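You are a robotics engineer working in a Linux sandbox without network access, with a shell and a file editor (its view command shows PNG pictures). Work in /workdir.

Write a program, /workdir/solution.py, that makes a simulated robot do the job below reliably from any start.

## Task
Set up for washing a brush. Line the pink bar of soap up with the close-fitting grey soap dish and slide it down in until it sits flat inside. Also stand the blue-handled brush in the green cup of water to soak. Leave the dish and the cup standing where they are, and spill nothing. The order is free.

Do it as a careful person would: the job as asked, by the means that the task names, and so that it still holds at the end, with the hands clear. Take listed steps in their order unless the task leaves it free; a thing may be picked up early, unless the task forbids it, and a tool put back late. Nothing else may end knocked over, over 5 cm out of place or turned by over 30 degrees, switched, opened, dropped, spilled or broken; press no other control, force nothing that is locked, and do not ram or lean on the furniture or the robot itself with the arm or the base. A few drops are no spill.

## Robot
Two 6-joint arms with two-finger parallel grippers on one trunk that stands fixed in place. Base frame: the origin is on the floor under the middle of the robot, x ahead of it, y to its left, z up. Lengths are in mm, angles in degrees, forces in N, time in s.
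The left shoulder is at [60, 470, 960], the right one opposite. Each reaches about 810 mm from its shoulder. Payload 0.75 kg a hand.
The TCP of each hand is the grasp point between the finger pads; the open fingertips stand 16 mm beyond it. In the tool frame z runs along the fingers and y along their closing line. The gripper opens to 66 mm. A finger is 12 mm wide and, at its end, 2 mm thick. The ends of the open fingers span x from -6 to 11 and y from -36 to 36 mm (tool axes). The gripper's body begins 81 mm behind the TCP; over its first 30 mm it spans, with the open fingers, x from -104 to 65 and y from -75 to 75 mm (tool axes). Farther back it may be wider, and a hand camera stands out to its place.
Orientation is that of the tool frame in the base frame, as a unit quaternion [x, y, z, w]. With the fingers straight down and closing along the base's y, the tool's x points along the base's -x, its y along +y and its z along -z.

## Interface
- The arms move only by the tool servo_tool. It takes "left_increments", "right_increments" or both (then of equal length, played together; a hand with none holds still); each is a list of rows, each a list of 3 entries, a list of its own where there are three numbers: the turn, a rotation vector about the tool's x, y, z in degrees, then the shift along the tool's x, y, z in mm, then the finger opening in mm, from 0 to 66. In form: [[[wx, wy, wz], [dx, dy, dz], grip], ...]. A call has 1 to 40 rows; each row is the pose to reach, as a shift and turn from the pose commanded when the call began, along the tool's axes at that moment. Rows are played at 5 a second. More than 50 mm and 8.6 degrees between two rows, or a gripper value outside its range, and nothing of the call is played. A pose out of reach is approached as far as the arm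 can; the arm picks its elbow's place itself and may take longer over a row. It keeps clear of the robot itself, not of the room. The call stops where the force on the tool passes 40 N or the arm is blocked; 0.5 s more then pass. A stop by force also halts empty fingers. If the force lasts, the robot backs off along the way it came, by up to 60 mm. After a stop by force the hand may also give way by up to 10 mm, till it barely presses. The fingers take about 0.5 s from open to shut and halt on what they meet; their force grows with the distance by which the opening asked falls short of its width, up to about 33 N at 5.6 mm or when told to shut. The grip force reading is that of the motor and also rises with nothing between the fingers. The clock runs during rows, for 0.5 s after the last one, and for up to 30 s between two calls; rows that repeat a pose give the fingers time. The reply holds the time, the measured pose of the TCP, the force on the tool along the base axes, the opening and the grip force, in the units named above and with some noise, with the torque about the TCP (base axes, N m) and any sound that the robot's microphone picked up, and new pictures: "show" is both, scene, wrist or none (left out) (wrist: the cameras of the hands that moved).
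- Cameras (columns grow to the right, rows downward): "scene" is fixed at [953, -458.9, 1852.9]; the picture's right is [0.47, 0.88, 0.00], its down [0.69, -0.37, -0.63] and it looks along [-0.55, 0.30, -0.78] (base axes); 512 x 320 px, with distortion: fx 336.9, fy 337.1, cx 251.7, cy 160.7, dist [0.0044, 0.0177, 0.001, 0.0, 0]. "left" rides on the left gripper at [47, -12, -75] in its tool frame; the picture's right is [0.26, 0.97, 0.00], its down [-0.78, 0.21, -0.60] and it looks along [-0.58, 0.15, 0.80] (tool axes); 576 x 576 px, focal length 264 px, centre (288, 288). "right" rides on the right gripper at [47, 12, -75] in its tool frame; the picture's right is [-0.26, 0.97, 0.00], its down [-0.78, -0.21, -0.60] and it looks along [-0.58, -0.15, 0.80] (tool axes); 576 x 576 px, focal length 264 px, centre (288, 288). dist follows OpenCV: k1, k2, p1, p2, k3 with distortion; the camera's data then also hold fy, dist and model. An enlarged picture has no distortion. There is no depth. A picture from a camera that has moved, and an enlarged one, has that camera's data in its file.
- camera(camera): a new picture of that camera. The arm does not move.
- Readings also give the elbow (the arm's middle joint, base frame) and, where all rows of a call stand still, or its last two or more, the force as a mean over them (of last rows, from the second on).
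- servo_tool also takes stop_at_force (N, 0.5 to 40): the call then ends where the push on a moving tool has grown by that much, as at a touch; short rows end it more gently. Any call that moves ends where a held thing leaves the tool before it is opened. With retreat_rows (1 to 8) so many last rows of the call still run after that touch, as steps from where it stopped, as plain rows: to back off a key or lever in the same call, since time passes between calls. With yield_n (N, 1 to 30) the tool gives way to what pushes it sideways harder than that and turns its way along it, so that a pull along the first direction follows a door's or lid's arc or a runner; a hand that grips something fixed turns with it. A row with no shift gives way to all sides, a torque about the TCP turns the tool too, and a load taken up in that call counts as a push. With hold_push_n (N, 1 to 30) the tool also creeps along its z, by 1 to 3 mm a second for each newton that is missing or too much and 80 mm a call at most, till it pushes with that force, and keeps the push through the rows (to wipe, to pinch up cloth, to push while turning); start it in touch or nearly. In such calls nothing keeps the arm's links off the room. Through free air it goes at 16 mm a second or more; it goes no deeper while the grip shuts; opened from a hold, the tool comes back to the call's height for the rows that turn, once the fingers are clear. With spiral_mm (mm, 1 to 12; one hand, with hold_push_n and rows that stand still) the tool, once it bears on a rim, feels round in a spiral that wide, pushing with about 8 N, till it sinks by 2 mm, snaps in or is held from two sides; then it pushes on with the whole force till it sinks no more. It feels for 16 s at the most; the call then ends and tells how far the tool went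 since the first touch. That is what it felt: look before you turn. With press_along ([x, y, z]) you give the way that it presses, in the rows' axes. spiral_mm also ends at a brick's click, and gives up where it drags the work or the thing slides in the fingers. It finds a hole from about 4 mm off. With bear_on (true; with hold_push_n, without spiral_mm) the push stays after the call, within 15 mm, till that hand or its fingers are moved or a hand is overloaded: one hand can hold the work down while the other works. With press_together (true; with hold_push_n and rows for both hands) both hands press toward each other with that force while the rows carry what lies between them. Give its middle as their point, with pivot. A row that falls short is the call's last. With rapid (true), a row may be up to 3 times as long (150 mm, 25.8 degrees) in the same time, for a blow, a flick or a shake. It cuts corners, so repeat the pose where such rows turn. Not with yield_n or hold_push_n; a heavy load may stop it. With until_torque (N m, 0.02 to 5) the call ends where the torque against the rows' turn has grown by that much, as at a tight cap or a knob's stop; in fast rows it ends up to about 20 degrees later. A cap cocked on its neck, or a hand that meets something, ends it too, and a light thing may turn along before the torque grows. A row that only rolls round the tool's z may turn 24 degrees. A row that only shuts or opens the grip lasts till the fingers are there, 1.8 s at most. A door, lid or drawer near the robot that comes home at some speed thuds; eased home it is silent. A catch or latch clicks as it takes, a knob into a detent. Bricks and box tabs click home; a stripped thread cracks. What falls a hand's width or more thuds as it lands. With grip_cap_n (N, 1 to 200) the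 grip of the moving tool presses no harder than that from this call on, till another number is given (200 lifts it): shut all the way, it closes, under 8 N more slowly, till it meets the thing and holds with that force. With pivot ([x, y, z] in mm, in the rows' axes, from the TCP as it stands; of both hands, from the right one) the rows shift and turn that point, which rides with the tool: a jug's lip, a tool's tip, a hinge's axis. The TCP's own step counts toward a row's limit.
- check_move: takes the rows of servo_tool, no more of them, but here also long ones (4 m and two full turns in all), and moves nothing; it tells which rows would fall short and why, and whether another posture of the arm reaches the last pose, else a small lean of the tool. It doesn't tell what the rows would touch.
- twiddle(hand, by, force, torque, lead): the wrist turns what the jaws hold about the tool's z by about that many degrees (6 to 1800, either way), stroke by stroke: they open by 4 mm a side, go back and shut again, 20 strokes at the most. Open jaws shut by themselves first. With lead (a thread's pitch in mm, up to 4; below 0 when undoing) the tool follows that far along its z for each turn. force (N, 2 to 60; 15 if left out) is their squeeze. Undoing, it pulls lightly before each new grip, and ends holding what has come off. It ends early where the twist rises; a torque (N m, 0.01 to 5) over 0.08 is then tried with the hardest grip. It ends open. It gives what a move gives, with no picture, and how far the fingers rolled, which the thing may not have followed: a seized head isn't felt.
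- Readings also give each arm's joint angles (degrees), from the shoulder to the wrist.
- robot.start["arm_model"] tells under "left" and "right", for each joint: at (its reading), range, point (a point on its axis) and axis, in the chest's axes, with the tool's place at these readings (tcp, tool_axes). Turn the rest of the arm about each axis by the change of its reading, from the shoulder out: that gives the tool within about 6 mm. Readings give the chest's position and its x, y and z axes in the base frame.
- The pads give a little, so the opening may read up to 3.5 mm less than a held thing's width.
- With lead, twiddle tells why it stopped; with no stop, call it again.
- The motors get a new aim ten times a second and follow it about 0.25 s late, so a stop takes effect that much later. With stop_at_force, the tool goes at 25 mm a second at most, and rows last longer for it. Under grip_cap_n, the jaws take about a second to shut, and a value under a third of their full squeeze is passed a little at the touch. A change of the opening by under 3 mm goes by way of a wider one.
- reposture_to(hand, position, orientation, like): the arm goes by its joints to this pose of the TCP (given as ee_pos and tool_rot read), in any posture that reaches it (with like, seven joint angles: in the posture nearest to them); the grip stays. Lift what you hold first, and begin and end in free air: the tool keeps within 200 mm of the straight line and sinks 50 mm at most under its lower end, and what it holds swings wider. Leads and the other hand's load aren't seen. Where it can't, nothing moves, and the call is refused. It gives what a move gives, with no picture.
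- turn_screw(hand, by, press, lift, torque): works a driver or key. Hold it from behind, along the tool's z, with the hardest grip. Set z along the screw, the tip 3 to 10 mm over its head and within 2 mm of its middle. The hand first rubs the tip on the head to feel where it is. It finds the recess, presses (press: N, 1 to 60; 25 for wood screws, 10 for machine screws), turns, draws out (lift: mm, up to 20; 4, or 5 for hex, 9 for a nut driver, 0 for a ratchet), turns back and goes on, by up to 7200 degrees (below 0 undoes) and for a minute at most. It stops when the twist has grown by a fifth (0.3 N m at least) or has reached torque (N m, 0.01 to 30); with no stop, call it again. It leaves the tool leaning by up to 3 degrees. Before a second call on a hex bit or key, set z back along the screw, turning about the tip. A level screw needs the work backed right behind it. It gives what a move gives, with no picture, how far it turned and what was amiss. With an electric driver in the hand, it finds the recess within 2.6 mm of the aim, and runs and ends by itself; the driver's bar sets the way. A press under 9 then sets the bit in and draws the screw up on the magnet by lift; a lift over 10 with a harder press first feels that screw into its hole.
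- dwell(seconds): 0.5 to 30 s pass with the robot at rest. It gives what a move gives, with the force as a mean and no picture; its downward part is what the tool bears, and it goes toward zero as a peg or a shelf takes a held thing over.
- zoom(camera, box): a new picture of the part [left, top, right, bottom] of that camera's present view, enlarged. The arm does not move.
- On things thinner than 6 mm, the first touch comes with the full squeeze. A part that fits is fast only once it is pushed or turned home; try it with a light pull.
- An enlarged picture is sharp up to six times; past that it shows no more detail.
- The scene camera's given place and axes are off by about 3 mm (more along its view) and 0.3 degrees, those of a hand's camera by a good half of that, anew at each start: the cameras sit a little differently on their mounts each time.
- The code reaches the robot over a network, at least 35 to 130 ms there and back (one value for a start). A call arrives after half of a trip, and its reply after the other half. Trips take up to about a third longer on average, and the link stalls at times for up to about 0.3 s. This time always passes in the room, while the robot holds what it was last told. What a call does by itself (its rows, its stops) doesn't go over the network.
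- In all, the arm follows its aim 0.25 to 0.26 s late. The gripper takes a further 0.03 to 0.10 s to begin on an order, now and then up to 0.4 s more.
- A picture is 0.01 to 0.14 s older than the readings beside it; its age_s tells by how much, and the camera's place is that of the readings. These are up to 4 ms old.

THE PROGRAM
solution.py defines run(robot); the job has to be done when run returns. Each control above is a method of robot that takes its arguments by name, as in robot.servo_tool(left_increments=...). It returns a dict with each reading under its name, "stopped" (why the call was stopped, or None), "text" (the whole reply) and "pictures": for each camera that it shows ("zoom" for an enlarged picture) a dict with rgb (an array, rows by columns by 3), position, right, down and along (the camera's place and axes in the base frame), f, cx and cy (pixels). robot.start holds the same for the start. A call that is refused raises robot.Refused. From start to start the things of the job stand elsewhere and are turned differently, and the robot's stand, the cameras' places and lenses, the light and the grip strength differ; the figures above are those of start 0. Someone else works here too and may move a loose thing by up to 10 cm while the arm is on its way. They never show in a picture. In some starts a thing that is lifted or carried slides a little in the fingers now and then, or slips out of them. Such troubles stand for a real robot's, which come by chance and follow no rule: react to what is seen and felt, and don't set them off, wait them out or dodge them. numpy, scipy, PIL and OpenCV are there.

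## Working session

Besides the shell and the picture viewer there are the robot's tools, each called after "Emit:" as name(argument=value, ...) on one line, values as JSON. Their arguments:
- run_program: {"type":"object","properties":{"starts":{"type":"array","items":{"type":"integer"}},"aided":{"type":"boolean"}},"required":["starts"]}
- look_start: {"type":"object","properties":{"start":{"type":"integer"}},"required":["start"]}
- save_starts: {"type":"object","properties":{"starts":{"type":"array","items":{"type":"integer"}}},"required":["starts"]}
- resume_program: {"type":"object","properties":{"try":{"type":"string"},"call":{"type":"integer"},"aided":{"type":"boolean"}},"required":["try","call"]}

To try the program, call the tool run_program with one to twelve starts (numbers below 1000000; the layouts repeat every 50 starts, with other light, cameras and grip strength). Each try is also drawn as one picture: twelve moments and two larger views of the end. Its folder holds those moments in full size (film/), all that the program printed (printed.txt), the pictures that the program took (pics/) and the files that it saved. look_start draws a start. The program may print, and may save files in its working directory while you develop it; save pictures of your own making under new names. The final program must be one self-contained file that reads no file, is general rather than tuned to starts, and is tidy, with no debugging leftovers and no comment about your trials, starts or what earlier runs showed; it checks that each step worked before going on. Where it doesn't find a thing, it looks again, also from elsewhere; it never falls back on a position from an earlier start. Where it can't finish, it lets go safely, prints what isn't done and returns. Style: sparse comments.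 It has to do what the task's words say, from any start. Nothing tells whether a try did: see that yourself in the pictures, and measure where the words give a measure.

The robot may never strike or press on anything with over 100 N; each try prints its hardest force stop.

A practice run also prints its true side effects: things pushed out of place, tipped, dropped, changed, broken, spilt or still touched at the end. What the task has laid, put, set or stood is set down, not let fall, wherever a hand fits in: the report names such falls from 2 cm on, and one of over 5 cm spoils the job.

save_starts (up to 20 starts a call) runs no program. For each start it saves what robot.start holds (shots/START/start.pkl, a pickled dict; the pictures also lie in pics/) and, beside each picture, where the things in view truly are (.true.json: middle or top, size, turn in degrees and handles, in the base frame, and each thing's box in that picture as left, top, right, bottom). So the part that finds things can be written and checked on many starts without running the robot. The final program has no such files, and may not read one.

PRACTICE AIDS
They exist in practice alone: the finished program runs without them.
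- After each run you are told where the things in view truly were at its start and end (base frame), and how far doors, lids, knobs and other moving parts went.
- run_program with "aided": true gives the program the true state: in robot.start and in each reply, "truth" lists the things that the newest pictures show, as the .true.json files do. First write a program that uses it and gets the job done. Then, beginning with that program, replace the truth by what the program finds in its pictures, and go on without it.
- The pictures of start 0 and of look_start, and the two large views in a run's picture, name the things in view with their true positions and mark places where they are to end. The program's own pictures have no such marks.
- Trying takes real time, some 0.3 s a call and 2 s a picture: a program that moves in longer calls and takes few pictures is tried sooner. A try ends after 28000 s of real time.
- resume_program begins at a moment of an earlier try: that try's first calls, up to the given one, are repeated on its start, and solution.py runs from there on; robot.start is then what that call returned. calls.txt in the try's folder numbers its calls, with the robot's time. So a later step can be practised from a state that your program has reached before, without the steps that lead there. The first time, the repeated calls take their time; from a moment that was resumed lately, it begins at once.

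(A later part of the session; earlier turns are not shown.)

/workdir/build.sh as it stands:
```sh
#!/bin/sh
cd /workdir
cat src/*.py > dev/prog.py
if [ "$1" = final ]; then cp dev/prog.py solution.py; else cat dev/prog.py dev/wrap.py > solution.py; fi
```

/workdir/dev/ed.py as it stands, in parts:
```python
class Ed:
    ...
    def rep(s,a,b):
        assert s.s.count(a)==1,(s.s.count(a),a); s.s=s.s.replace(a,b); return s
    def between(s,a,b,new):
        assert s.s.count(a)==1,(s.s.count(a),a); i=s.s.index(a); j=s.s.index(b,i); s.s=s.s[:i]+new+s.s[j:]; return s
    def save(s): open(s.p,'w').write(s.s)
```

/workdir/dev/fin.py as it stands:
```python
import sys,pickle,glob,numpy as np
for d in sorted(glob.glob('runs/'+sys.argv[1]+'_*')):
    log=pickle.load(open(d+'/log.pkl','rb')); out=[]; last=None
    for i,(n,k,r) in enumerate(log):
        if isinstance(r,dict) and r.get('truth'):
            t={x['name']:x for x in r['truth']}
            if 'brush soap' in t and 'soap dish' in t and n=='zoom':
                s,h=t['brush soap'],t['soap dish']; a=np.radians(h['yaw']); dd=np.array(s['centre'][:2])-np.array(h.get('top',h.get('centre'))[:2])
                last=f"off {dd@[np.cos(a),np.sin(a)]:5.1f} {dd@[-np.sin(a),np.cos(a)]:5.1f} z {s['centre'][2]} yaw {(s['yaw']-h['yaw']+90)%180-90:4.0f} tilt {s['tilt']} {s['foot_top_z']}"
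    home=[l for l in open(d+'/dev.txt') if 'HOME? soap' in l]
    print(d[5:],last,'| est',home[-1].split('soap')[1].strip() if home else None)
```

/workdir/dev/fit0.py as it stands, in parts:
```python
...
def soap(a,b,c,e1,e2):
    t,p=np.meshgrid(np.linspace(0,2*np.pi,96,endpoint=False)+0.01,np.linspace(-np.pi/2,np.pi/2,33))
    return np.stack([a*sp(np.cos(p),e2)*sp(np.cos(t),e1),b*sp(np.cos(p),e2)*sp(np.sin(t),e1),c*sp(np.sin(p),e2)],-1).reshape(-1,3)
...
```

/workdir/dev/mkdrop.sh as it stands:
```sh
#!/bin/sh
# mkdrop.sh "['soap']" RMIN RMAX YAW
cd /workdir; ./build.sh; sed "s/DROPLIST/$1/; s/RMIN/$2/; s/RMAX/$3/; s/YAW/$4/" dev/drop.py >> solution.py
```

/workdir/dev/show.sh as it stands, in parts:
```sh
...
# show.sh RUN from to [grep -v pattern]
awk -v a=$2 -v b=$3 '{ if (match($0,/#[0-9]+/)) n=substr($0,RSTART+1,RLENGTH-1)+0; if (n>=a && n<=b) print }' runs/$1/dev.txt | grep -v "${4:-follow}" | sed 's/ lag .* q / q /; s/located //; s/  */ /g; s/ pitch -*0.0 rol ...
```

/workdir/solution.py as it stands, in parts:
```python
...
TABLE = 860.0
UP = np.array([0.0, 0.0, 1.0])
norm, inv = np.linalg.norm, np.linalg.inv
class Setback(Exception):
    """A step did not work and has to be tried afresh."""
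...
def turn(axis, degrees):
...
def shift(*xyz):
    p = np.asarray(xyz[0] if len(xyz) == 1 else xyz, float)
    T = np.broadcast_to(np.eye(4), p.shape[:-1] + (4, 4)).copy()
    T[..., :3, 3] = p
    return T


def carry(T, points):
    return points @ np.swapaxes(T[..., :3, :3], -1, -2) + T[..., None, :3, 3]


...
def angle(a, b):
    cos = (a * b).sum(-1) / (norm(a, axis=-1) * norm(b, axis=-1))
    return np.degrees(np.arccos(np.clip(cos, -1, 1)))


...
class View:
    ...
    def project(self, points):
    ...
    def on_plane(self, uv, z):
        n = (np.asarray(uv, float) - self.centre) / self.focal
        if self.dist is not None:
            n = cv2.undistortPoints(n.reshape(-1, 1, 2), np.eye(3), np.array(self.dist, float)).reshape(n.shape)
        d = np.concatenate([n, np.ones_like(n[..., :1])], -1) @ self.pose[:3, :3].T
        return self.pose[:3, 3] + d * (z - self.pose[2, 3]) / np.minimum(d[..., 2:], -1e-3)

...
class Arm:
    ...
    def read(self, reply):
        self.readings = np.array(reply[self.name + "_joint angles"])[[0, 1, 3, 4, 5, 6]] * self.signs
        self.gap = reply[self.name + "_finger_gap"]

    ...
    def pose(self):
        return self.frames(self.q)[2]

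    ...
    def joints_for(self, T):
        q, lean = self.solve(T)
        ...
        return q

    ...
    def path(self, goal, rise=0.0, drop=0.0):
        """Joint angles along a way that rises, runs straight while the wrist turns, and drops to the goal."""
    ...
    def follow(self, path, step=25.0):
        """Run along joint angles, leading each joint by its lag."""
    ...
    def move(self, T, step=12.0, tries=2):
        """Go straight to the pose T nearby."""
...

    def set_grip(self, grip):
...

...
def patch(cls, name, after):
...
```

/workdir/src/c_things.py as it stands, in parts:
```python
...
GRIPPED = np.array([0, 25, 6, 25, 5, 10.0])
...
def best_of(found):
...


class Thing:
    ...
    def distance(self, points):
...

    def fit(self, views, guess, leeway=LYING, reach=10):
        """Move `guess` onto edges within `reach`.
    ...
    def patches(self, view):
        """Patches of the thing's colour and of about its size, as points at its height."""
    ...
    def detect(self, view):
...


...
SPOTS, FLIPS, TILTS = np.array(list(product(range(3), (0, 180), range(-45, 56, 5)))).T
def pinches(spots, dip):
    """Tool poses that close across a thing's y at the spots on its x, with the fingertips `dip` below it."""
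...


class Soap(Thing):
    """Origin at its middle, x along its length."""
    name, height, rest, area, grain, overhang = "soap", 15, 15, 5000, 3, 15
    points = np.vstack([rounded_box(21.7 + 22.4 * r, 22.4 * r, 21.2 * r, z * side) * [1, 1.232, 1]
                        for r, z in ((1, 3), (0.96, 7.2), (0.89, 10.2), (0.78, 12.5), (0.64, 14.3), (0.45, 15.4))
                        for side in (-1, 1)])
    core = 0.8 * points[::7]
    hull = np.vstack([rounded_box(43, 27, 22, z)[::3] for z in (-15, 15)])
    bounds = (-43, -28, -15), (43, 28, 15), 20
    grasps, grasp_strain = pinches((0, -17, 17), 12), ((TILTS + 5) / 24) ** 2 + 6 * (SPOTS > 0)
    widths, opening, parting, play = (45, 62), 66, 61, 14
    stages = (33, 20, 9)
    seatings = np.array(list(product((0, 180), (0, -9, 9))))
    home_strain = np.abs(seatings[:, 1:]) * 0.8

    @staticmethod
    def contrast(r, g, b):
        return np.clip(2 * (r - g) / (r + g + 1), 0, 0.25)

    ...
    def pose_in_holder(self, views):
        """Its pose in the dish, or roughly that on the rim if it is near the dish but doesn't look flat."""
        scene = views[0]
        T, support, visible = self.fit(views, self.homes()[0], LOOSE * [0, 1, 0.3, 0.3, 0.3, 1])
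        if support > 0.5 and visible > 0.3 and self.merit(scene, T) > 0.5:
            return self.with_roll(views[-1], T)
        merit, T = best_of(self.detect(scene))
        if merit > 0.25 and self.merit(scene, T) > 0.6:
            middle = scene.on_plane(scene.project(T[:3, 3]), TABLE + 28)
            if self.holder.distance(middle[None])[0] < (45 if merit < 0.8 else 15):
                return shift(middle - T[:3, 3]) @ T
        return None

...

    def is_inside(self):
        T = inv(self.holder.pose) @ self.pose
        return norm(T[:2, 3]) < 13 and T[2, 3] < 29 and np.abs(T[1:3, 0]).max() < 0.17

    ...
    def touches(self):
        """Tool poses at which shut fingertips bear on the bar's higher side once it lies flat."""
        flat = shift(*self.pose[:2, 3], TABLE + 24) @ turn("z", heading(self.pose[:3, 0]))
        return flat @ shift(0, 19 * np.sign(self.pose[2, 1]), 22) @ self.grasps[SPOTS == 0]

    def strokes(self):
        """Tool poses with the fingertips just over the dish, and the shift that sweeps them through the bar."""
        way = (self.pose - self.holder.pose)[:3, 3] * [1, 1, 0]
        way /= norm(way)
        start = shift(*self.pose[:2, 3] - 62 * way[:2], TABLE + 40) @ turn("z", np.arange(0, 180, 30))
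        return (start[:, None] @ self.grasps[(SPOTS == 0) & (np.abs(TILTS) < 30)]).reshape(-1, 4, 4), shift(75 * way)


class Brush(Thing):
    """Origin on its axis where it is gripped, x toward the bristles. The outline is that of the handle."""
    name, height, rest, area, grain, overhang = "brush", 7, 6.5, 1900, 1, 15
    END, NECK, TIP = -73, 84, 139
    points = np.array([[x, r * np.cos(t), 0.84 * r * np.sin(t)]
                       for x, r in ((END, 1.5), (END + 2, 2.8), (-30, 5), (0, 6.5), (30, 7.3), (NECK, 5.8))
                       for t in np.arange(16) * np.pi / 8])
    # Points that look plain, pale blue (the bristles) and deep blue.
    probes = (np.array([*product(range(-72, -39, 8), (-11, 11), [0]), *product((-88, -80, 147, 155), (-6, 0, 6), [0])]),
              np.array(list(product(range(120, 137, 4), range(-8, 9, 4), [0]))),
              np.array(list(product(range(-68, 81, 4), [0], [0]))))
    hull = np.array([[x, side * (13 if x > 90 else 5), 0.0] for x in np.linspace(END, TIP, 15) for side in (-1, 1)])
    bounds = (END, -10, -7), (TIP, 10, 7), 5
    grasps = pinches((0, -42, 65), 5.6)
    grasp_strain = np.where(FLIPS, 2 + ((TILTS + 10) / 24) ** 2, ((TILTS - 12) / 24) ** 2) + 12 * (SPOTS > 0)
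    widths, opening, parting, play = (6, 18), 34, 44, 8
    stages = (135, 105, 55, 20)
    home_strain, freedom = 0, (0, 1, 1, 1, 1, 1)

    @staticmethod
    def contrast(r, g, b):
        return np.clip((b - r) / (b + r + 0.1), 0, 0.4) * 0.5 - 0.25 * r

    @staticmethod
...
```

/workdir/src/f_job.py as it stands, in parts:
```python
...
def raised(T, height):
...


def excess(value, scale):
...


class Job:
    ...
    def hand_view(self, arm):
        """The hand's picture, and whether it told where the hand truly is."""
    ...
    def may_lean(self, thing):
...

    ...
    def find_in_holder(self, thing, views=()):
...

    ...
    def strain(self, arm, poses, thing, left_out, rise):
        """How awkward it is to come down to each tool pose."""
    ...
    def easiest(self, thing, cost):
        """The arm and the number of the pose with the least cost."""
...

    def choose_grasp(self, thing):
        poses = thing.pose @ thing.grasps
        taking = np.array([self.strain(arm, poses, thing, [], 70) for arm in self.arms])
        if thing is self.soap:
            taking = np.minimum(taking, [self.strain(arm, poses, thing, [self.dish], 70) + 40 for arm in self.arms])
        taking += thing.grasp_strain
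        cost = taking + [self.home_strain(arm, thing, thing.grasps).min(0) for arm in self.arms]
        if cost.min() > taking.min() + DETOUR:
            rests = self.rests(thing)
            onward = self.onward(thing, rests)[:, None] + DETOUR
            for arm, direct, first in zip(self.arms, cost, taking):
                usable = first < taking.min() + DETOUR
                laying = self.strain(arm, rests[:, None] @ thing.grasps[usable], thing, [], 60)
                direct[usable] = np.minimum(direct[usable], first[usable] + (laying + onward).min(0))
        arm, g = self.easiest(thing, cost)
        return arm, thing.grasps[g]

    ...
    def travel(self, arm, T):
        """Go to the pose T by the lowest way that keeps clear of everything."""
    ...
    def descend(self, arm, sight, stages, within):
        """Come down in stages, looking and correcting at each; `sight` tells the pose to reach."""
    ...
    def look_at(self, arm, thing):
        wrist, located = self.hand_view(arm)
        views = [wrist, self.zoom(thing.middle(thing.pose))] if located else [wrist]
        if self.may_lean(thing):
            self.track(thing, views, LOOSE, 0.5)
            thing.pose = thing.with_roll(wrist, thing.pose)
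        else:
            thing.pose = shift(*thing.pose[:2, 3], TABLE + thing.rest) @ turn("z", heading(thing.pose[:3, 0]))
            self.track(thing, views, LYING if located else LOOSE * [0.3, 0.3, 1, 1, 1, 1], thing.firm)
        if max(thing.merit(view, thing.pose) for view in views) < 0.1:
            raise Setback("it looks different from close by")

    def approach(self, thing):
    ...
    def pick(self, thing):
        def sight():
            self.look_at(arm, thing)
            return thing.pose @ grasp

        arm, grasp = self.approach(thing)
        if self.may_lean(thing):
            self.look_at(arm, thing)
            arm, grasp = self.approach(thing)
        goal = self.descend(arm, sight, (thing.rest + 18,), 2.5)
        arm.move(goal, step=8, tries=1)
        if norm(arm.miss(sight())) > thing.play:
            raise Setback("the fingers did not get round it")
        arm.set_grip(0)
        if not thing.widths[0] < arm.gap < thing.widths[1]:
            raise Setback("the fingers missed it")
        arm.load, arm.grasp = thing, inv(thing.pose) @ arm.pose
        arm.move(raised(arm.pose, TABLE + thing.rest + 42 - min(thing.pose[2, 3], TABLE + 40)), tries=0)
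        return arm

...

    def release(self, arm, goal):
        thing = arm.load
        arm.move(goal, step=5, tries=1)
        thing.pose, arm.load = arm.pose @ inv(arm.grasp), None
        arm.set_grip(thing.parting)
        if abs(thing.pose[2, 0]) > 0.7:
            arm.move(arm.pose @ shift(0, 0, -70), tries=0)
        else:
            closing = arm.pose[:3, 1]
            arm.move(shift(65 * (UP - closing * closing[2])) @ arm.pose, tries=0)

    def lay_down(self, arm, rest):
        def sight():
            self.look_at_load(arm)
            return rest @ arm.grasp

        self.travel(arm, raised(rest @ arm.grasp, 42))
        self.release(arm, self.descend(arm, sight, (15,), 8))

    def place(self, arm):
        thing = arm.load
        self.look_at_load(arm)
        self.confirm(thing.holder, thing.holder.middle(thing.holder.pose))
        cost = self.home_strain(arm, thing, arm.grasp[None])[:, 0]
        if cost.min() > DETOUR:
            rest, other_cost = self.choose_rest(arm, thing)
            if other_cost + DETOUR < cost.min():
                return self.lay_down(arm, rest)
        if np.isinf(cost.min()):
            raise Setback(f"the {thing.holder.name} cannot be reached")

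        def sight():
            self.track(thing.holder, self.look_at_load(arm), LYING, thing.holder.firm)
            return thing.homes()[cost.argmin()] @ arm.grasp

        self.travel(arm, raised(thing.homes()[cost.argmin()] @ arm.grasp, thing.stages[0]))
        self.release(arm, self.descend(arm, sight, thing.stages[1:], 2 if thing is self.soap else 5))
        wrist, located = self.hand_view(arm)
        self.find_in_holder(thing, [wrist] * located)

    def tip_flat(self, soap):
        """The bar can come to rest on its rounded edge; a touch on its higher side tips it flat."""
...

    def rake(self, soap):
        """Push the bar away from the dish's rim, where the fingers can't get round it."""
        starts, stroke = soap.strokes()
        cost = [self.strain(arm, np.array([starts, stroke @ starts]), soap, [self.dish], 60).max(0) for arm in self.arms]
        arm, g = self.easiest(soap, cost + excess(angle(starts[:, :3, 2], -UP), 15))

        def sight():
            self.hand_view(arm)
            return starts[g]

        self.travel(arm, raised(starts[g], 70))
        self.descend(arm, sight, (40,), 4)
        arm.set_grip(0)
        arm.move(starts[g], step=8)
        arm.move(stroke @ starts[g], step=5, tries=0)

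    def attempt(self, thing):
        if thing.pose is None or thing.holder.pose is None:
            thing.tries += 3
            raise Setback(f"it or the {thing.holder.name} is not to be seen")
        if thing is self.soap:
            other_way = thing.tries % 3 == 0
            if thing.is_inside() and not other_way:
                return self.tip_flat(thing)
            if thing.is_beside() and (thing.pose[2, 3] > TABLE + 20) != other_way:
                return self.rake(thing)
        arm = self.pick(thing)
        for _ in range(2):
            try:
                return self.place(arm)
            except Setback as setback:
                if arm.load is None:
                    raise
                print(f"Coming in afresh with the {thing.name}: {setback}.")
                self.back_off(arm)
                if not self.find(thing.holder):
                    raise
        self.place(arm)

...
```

View /workdir/v.png

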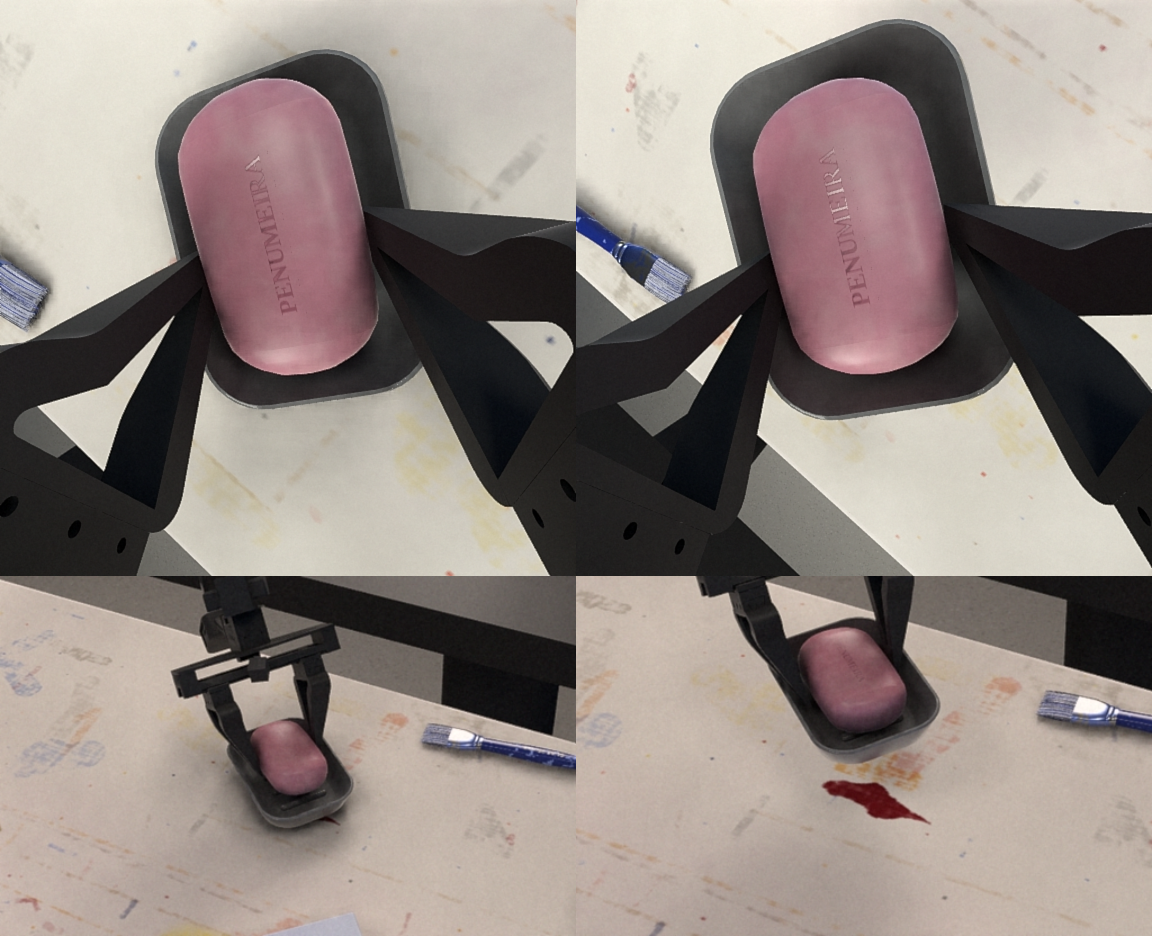

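```bash
cd /workdir && python - <<'E'
import sys; sys.path.insert(0,'dev')
from ed import Ed
e=Ed('c_things.py')
e.between("""        merit, T = best_of(self.detect(scene))
        if merit > 0.25""","    def is_inside(self)","""        for patch in self.patches(scene)[:1]:
            middle = scene.on_plane(scene.project(patch.mean(0)), TABLE + 28)
            if self.holder.distance(middle[None])[0] < 40:
                merit, T = self.detect(scene)[0]
                if merit < 0.8 and self.merit(scene, T) > 0.6:
                    return shift(middle - T[:3, 3]) @ T
        return None

    def is_against(self):
        \"\"\"Whether it lies outside the dish and touches it, or nearly.\"\"\"
        middle = np.array([[*self.pose[:2, 3], TABLE + 12]])
        return self.holder.distance(middle)[0] > 3 and self.holder.distance(carry(self.pose, self.points)).min() < 10

""")
e.between("    def strokes(self):","\n\nclass Brush","""    def strokes(self):
        \"\"\"Rows of tool poses that take shut fingertips out over the dish's rim and down behind the bar.\"\"\"
        way = (self.pose - self.holder.pose)[:3, 3] * [1, 1, 0]
        points = [*self.pose[:2, 3], TABLE + 12] + np.outer(np.arange(-62, 19, 2), way / norm(way))
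        points[:, 2] = TABLE + np.clip(40 - self.holder.distance(points), 23, 37)
        tools = turn("z", np.arange(0, 180, 30))[:, None] @ self.grasps[(SPOTS == 0) & (np.abs(TILTS) < 30)]
        return shift(points) @ tools.reshape(-1, 1, 4, 4)
""")
e.rep("pinches((0, -17, 17), 12)","pinches((0, -17, 17), 9)")
e.rep("widths, opening, parting, play = (45, 62), 66, 61, 14","widths, opening, partings, play = (45, 55.5), 66, (5.5, 3.5), 12")
e.rep("widths, opening, parting, play = (6, 18), 34, 44, 8","widths, opening, partings, play = (6, 15), 34, (32,), 8")
e.rep("shift(0, 19 * np.sign(self.pose[2, 1]), 22)","shift(0, 19 * np.sign(self.pose[2, 1]), 19)")
e.save()
e=Ed('f_job.py')
e.rep("""        if self.may_lean(thing):
            self.look_at(arm, thing)
            arm, grasp = self.approach(thing)
""","""        crowded = self.may_lean(thing)
        if crowded:
            self.look_at(arm, thing)
            arm, grasp = self.approach(thing)
""")
e.rep("""        if not thing.widths[0] < arm.gap < thing.widths[1]:
            raise Setback("the fingers missed it")
""","""        if not thing.widths[0] < arm.gap < thing.widths[1] + (0 if crowded else 5):
            raise Setback("the fingers missed it or caught something else too")
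""")
e.between("    def release(self, arm, goal):","    def lay_down","""    def release(self, arm, goal):
        \"\"\"Fingers that part widely inside the dish can jam in it, so see that the load has stayed behind.\"\"\"
        thing, held = arm.load, arm.gap
        for parting in thing.partings:
            arm.move(goal, step=5, tries=1)
            thing.pose, arm.load = arm.pose @ inv(arm.grasp), None
            arm.set_grip(held + parting)
            closing = arm.pose[:3, 1]
            away = -arm.pose[:3, 2] if abs(thing.pose[2, 0]) > 0.7 else UP - closing * closing[2]
            arm.move(shift(68 * away) @ arm.pose, tries=0)
            wrist, located = self.hand_view(arm)
            if thing.fit([wrist], arm.pose @ inv(arm.grasp), GRIPPED)[1] < 0.6:
                break
        return [wrist] * located

""")
e.rep("""        self.release(arm, self.descend(arm, sight, thing.stages[1:], 2 if thing is self.soap else 5))
        wrist, located = self.hand_view(arm)
        self.find_in_holder(thing, [wrist] * located)
""","""        goal = self.descend(arm, sight, thing.stages[1:], 2 if thing is self.soap else 5)
        self.find_in_holder(thing, self.release(arm, goal))
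""")
e.between("    def rake(self, soap):","    def attempt","""    def rake(self, soap):
        \"\"\"Push the bar away from the dish, so that the fingers can get round it.\"\"\"
        strokes = soap.strokes()
        cost = [self.strain(arm, strokes[:, [0, -1]], soap, [self.dish], 60).max(1) for arm in self.arms]
        arm, g = self.easiest(soap, cost + excess(angle(strokes[:, 0, :3, 2], -UP), 15))

        def sight():
            self.hand_view(arm)
            return strokes[g, 0]

        self.travel(arm, raised(strokes[g, 0], 70))
        self.descend(arm, sight, (40,), 4)
        arm.set_grip(0)
        arm.move(strokes[g, 0], step=8)
        arm.follow([arm.joints_for(T) for T in strokes[g]], step=4)

""")
e.between("        if thing is self.soap:\n            other_way","        arm = self.pick(thing)","""        if thing is self.soap and thing.tries % 3:
            if thing.is_inside():
                return self.tip_flat(thing)
            if thing.is_against():
                return self.rake(thing)
""")
e.save()
E
dev/mkdrop.sh "['soap']" 62 85 10; python -c "import ast;ast.parse(open('solution.py').read())"; grep -n "parting" src/*
```

```text
src/c_things.py:211:    widths, opening, partings, play = (45, 55.5), 66, (5.5, 3.5), 12
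src/c_things.py:298:    widths, opening, partings, play = (6, 15), 34, (32,), 8
src/f_job.py:332:        for parting in thing.partings:
src/f_job.py:335:            arm.set_grip(held + parting)
```

Emit:
run_program(starts=[19,24,28,34,7,2], aided=true)

```text
start 19: the program ran to its end; ended at 140 s after 104 calls; force stops 0; side effects: none; picture: runs/026_start19/film.png
truly, at the start (base frame, mm): brush soap middle [472.0, -228.0, 875.0], turned -104.0 degrees; soap dish top [484.0, -30.0, 870.0], turned -148.0 degrees; blue flat brush middle [336.0, 231.0, 866.0], turned -86.0 degrees; mixing cup middle [483.0, 249.0, 910.0], turned -90.0 degrees; blue flat brush bristles middle [343.0, 127.0, 864.0], turned to 0.4 degrees (shut 0.0, open 55.0); soap dish middle [484.0, -30.0, 872.0], turned -148.0 degrees
truly, at the end (base frame, mm): brush soap middle [485.0, -30.0, 884.0], turned -151.0 degrees; soap dish top [484.0, -30.0, 870.0], turned -148.0 degrees; blue flat brush middle [336.0, 231.0, 866.0], turned -86.0 degrees; mixing cup middle [483.0, 249.0, 910.0], turned -90.0 degrees; wide flat brush middle [620.0, -498.0, 866.0], turned 83.0 degrees
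truly, parts that move: blue flat brush bristles turns from 0 (shut) to 55 (open) degrees: 0.4 at the start, 0.4 to 0.4 on the way, 0.4 at the end; wide flat brush bristles turns from 0 (shut) to 55 (open) degrees: 0.6 at the start, 0.6 to 0.6 on the way, 0.6 at the end
DROP soap [-69.3 -36.9  55.0] yaw 170.9 pitch -0.0
Setback with the soap: dropped on purpose.
Done: the soap lies in the dish and the brush stands in the cup.
cpu 17 calls 104

start 24: the program ran to its end; ended at 126 s after 101 calls; force stops 0; side effects: none; picture: runs/026_start24/film.png
truly, at the start (base frame, mm): brush soap middle [451.0, -408.0, 875.0], turned 172.0 degrees; soap dish top [526.0, -49.0, 870.0], turned 52.0 degrees; blue flat brush middle [402.0, 159.0, 866.0], turned -84.0 degrees; mixing cup middle [559.0, 288.0, 910.0], turned -124.0 degrees; blue flat brush bristles middle [412.0, 55.0, 864.0], turned to 0.4 degrees (shut 0.0, open 55.0); soap dish middle [526.0, -49.0, 872.0], turned 52.0 degrees
truly, at the end (base frame, mm): brush soap middle [526.0, -50.0, 884.0], turned -128.0 degrees; soap dish top [526.0, -49.0, 870.0], turned 52.0 degrees; blue flat brush middle [402.0, 159.0, 866.0], turned -84.0 degrees; mixing cup middle [559.0, 288.0, 910.0], turned -124.0 degrees
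truly, parts that move: blue flat brush bristles turns from 0 (shut) to 55 (open) degrees: 0.4 at the start, 0.4 to 0.4 on the way, 0.4 at the end; wide flat brush bristles turns from 0 (shut) to 55 (open) degrees: 0.6 at the start, 0.6 to 0.6 on the way, 0.6 at the end
DROP soap [-77.0  11.0  55.0] yaw -166.4 pitch -0.
Setback with the soap: dropped on purpose.
Done: the soap lies in the dish and the brush stands in the cup.
cpu 16 calls 101

start 28: the program ran to its end; ended at 137 s after 103 calls; force stops 0; side effects: none; picture: runs/026_start28/film.png
truly, at the start (base frame, mm): brush soap middle [416.0, -265.0, 875.0], turned 120.0 degrees; soap dish top [529.0, -205.0, 870.0], turned -93.0 degrees; blue flat brush middle [436.0, -6.0, 866.0], turned 85.0 degrees; mixing cup middle [508.0, 190.0, 910.0], turned 65.0 degrees; soap dish middle [529.0, -205.0, 872.0], turned -93.0 degrees; blue flat brush bristles middle [445.0, 99.0, 864.0], turned to 0.4 degrees (shut 0.0, open 55.0)
truly, at the end (base frame, mm): brush soap middle [528.0, -204.0, 884.0], turned 86.0 degrees; soap dish top [529.0, -205.0, 870.0], turned -93.0 degrees; blue flat brush middle [436.0, -6.0, 866.0], turned 85.0 degrees; mixing cup middle [508.0, 190.0, 910.0], turned 65.0 degrees
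truly, parts that move: blue flat brush bristles turns from 0 (shut) to 55 (open) degrees: 0.4 at the start, 0.4 to 0.4 on the way, 0.4 at the end; wide flat brush bristles turns from 0 (shut) to 55 (open) degrees: 0.6 at the start, 0.6 to 0.6 on the way, 0.6 at the end
DROP soap [-46.5  49.0  55.0] yaw -177.6 pitch -0.
Setback with the soap: dropped on purpose.
Done: the soap lies in the dish and the brush stands in the cup.
cpu 15 calls 103

start 34: the program ran to its end; ended at 124 s after 105 calls; force stops 0; side effects: none; picture: runs/026_start34/film.png
truly, at the start (base frame, mm): brush soap middle [417.0, -278.0, 875.0], turned -117.0 degrees; soap dish top [424.0, -102.0, 870.0], turned -128.0 degrees; blue flat brush middle [410.0, 211.0, 866.0], turned -84.0 degrees; mixing cup middle [561.0, 152.0, 910.0], turned -103.0 degrees; blue flat brush bristles middle [422.0, 107.0, 864.0], turned to 0.4 degrees (shut 0.0, open 55.0); soap dish middle [424.0, -102.0, 872.0], turned -128.0 degrees
truly, at the end (base frame, mm): brush soap middle [424.0, -101.0, 884.0], turned 51.0 degrees; soap dish top [424.0, -102.0, 870.0], turned -128.0 degrees; blue flat brush middle [410.0, 211.0, 866.0], turned -84.0 degrees; mixing cup middle [561.0, 152.0, 910.0], turned -103.0 degrees
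truly, parts that move: blue flat brush bristles turns from 0 (shut) to 55 (open) degrees: 0.4 at the start, 0.4 to 0.4 on the way, 0.4 at the end; wide flat brush bristles turns from 0 (shut) to 55 (open) degrees: 0.6 at the start, 0.6 to 0.6 on the way, 0.6 at the end
DROP soap [-71.5 -23.6  55.0] yaw -175.3 pitch -0.
Setback with the soap: dropped on purpose.
Done: the soap lies in the dish and the brush stands in the cup.
cpu 17 calls 105

start 7: the program ran to its end; ended at 117 s after 109 calls; force stops 0; side effects: none; picture: runs/026_start7/film.png
truly, at the start (base frame, mm): brush soap middle [510.0, -222.0, 875.0], turned 87.0 degrees; soap dish top [461.0, -47.0, 870.0], turned 148.0 degrees; blue flat brush middle [388.0, 292.0, 866.0], turned -76.0 degrees; mixing cup middle [531.0, 249.0, 910.0], turned 53.0 degrees; blue flat brush bristles middle [413.0, 190.0, 864.0], turned to 0.4 degrees (shut 0.0, open 55.0); soap dish middle [461.0, -47.0, 872.0], turned 148.0 degrees; wide flat brush middle [620.0, -448.0, 866.0], turned 83.0 degrees
truly, at the end (base frame, mm): brush soap middle [465.0, -44.0, 884.0], turned -31.0 degrees; soap dish top [461.0, -47.0, 870.0], turned 148.0 degrees; blue flat brush middle [388.0, 292.0, 866.0], turned -76.0 degrees; mixing cup middle [531.0, 249.0, 910.0], turned 53.0 degrees; blue flat brush bristles middle [413.0, 190.0, 864.0], turned to 0.4 degrees (shut 0.0, open 55.0); wide flat brush middle [620.0, -448.0, 866.0], turned 83.0 degrees
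truly, parts that move: blue flat brush bristles turns from 0 (shut) to 55 (open) degrees: 0.4 at the start, 0.4 to 0.4 on the way, 0.4 at the end; wide flat brush bristles turns from 0 (shut) to 55 (open) degrees: 0.6 at the start, 0.6 to 0.6 on the way, 0.6 at the end; mist bottle button slides from 0 (shut) to 6 (open) mm: -0 at the start, -0 to -0 on the way, -0 at the end
Setback with the soap: the soap is not where it was.
DROP soap [-38.3  72.7  55.0] yaw 7.5 pitch -0.0 r
Setback with the soap: dropped on purpose.
Done: the soap lies in the dish and the brush stands in the cup.
cpu 16 calls 109

start 2: the program ran to its end; ended at 130 s after 106 calls; force stops 0; side effects: none; picture: runs/026_start2/film.png
truly, at the start (base frame, mm): brush soap middle [457.0, -263.0, 875.0], turned 29.0 degrees; soap dish top [529.0, -86.0, 870.0], turned -139.0 degrees; blue flat brush middle [487.0, 33.0, 866.0], turned -168.0 degrees; mixing cup middle [520.0, 174.0, 910.0], turned -138.0 degrees; blue flat brush bristles middle [384.0, 11.0, 864.0], turned to 0.4 degrees (shut 0.0, open 55.0); soap dish middle [529.0, -86.0, 872.0], turned -139.0 degrees
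truly, at the end (base frame, mm): brush soap middle [529.0, -84.0, 884.0], turned 41.0 degrees; soap dish top [529.0, -86.0, 870.0], turned -140.0 degrees; blue flat brush middle [487.0, 33.0, 866.0], turned -168.0 degrees; mixing cup middle [520.0, 174.0, 910.0], turned -138.0 degrees
truly, parts that move: blue flat brush bristles turns from 0 (shut) to 55 (open) degrees: 0.4 at the start, 0.4 to 0.4 on the way, 0.4 at the end; wide flat brush bristles turns from 0 (shut) to 55 (open) degrees: 0.6 at the start, 0.6 to 0.6 on the way, 0.6 at the end; mist bottle button slides from 0 (shut) to 6 (open) mm: -0 at the start, -0 to -0 on the way, -0 at the end
DROP soap [ -6.1 -65.8  55.0] yaw 10.6 pitch -0.0 
Setback with the soap: dropped on purpose.
Done: the soap lies in the dish and the brush stands in the cup.
cpu 16 calls 106
```

```bash
cd /workdir && python dev/fin.py 026; for s in 19 24 28 34 7 2; do echo == $s; grep -A1 "RAKED\|grip right 5\|PICKED" runs/026_start$s/dev.txt | grep "RAKED\|grip right 5\|PICKED" | cut -c1-100 | tr '\n' ';'; echo;  grep -B2 RELEASED runs/026_start$s/dev.txt | grep "fit soap" | cut -c1-100; done; grep -B1 RAKED runs/026_start*/dev.txt | grep follow | sed 's/ lag .* q / q /' | cut -c1-170
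```

```text
026_start19 off  -0.8   0.5 z 884.0 yaw   -3 tilt 0 [869.0, 899.0] | est True [ 0.5  0.0 24.6] yaw -4.1 pitch 1.4 roll 0.9
026_start2 off  -1.3  -1.5 z 884.0 yaw    1 tilt 0 [869.0, 899.0] | est True [ 1.1  2.0 25.0] yaw 0.1 pitch 2.0 roll 1.0
026_start24 off  -0.8  -0.6 z 884.0 yaw    0 tilt 0 [869.0, 899.0] | est True [-1.4 -0.5 25.7] yaw -2.0 pitch 0.9 roll 1.9
026_start28 off  -0.9  -1.1 z 884.0 yaw   -1 tilt 0 [869.0, 899.0] | est True [ 2.0  0.9 24.4] yaw -0.1 pitch 1.1 roll -0.0
026_start34 off  -0.8  -0.6 z 884.0 yaw   -1 tilt 0 [869.0, 899.0] | est True [ 1.7  1.5 25.6] yaw -2.7 pitch 1.0 roll 0.9
026_start7 off  -1.8  -4.7 z 884.0 yaw    1 tilt 0 [869.0, 899.0] | est True [-0.6 -3.6 24.1] yaw 2.1 pitch -0.2 roll 1.9
== 19
#26 PICKED soap gap 53.4;#48 RAKED (true tilt 11 [448.0, -153.0, 875.0]);#73 PICKED soap gap 52.8;   #93 grip right 58.3 gap 58.0 force 0.3;
   #95 fit soap v1 sup 0.00 vis 0.95 [478.3 -26.2 947.7] yaw 30.2 pitch -3.1 roll 1.2 d [ 0.0  0.0 -
== 24
#29 PICKED soap gap 53.2;#50 RAKED (true tilt 10 [444.0, -126.0, 875.0]);#74 PICKED soap gap 52.8;   #90 grip right 58.3 gap 58.1 force 0.0;
   #92 fit soap v1 sup 0.00 vis 0.92 [527.4 -52.0 951.0] yaw 52.6 pitch 0.1 roll 0.1 d [-0.0 -0.0  0
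== 28
#26 PICKED soap gap 53.1;#50 RAKED (true tilt 0 [423.0, -271.0, 875.0]);#75 PICKED soap gap 53.2;   #92 grip right 58.7 gap 58.2 force 0.5;
   #94 fit soap v1 sup 0.18 vis 0.90 [ 525.7 -215.5  952.1] yaw -90.9 pitch 3.6 roll 0.1 d [-0.0  3.
== 34
#27 PICKED soap gap 53.0;#54 RAKED (true tilt 11 [422.0, -206.0, 875.0]);#79 PICKED soap gap 52.8;   #94 grip right 58.3 gap 58.0 force 0.1;
   #96 fit soap v1 sup 0.23 vis 0.93 [ 416.8 -105.1  948.8] yaw 50.4 pitch -6.8 roll 0.2 d [-0.0 -6.
== 7
#47 PICKED soap gap 53.6;#77 PICKED soap gap 52.5;   #97 grip right 58.0 gap 58.3 force 0.3;
   #99 fit soap v1 sup 0.25 vis 0.71 [478.3 -64.2 947.6] yaw -29.7 pitch 0.1 roll 5.1 d [ 0.0  1.2 -
== 2
#26 PICKED soap gap 53.6;#50 RAKED (true tilt 0 [596.0, -155.0, 875.0]);#75 PICKED soap gap 54.4;   #95 grip right 59.9 gap 59.4 force 0.1;
   #97 fit soap v1 sup 0.00 vis 0.93 [529.5 -85.3 955.4] yaw 39.4 pitch -0.3 roll 0.6 d [ 0.0  0.0 -
runs/026_start19/dev.txt-   #48 t68.4 follow right miss [ 0.2 -0.4 -0.0  1.7  2.8  6.2] q [ 40.3  31.9  75.3   3.6  63.0 -21.1] F 23 gap 0.0
runs/026_start2/dev.txt-   #50 t64.8 follow right miss [ 0.8 -0.7  0.6 -2.0 10.1 11.2] q [31.2 49.5 43.3  0.1 70.4  0.6] F 23 gap 0.0
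runs/026_start24/dev.txt-   #50 t64.0 follow right miss [ 0.9 -1.2 -0.0  3.3  2.2 14.4] q [42.7 30.3 76.7 -2.7 61.7 13.8] F 22 gap 0.0
runs/026_start28/dev.txt-   #50 t65.9 follow right miss [ 0.2 -0.3 -0.0  1.7  0.8  1.9] q [  31.1   20.5   95.1   -3.0   59.8 -147.5] F 21 gap 0.0
runs/026_start34/dev.txt-   #54 t65.6 follow right miss [ 1.8 -2.0 -0.1  1.7  8.2 16.8] q [36.7 21.4 90.6  0.3 65.3 36.7] F 19 gap 0.0
```

```bash
cd /workdir && cp -r src dev/src_v5 && dev/mkdrop.sh "['soap']" 25 80 35
```

```text
(no output)
```

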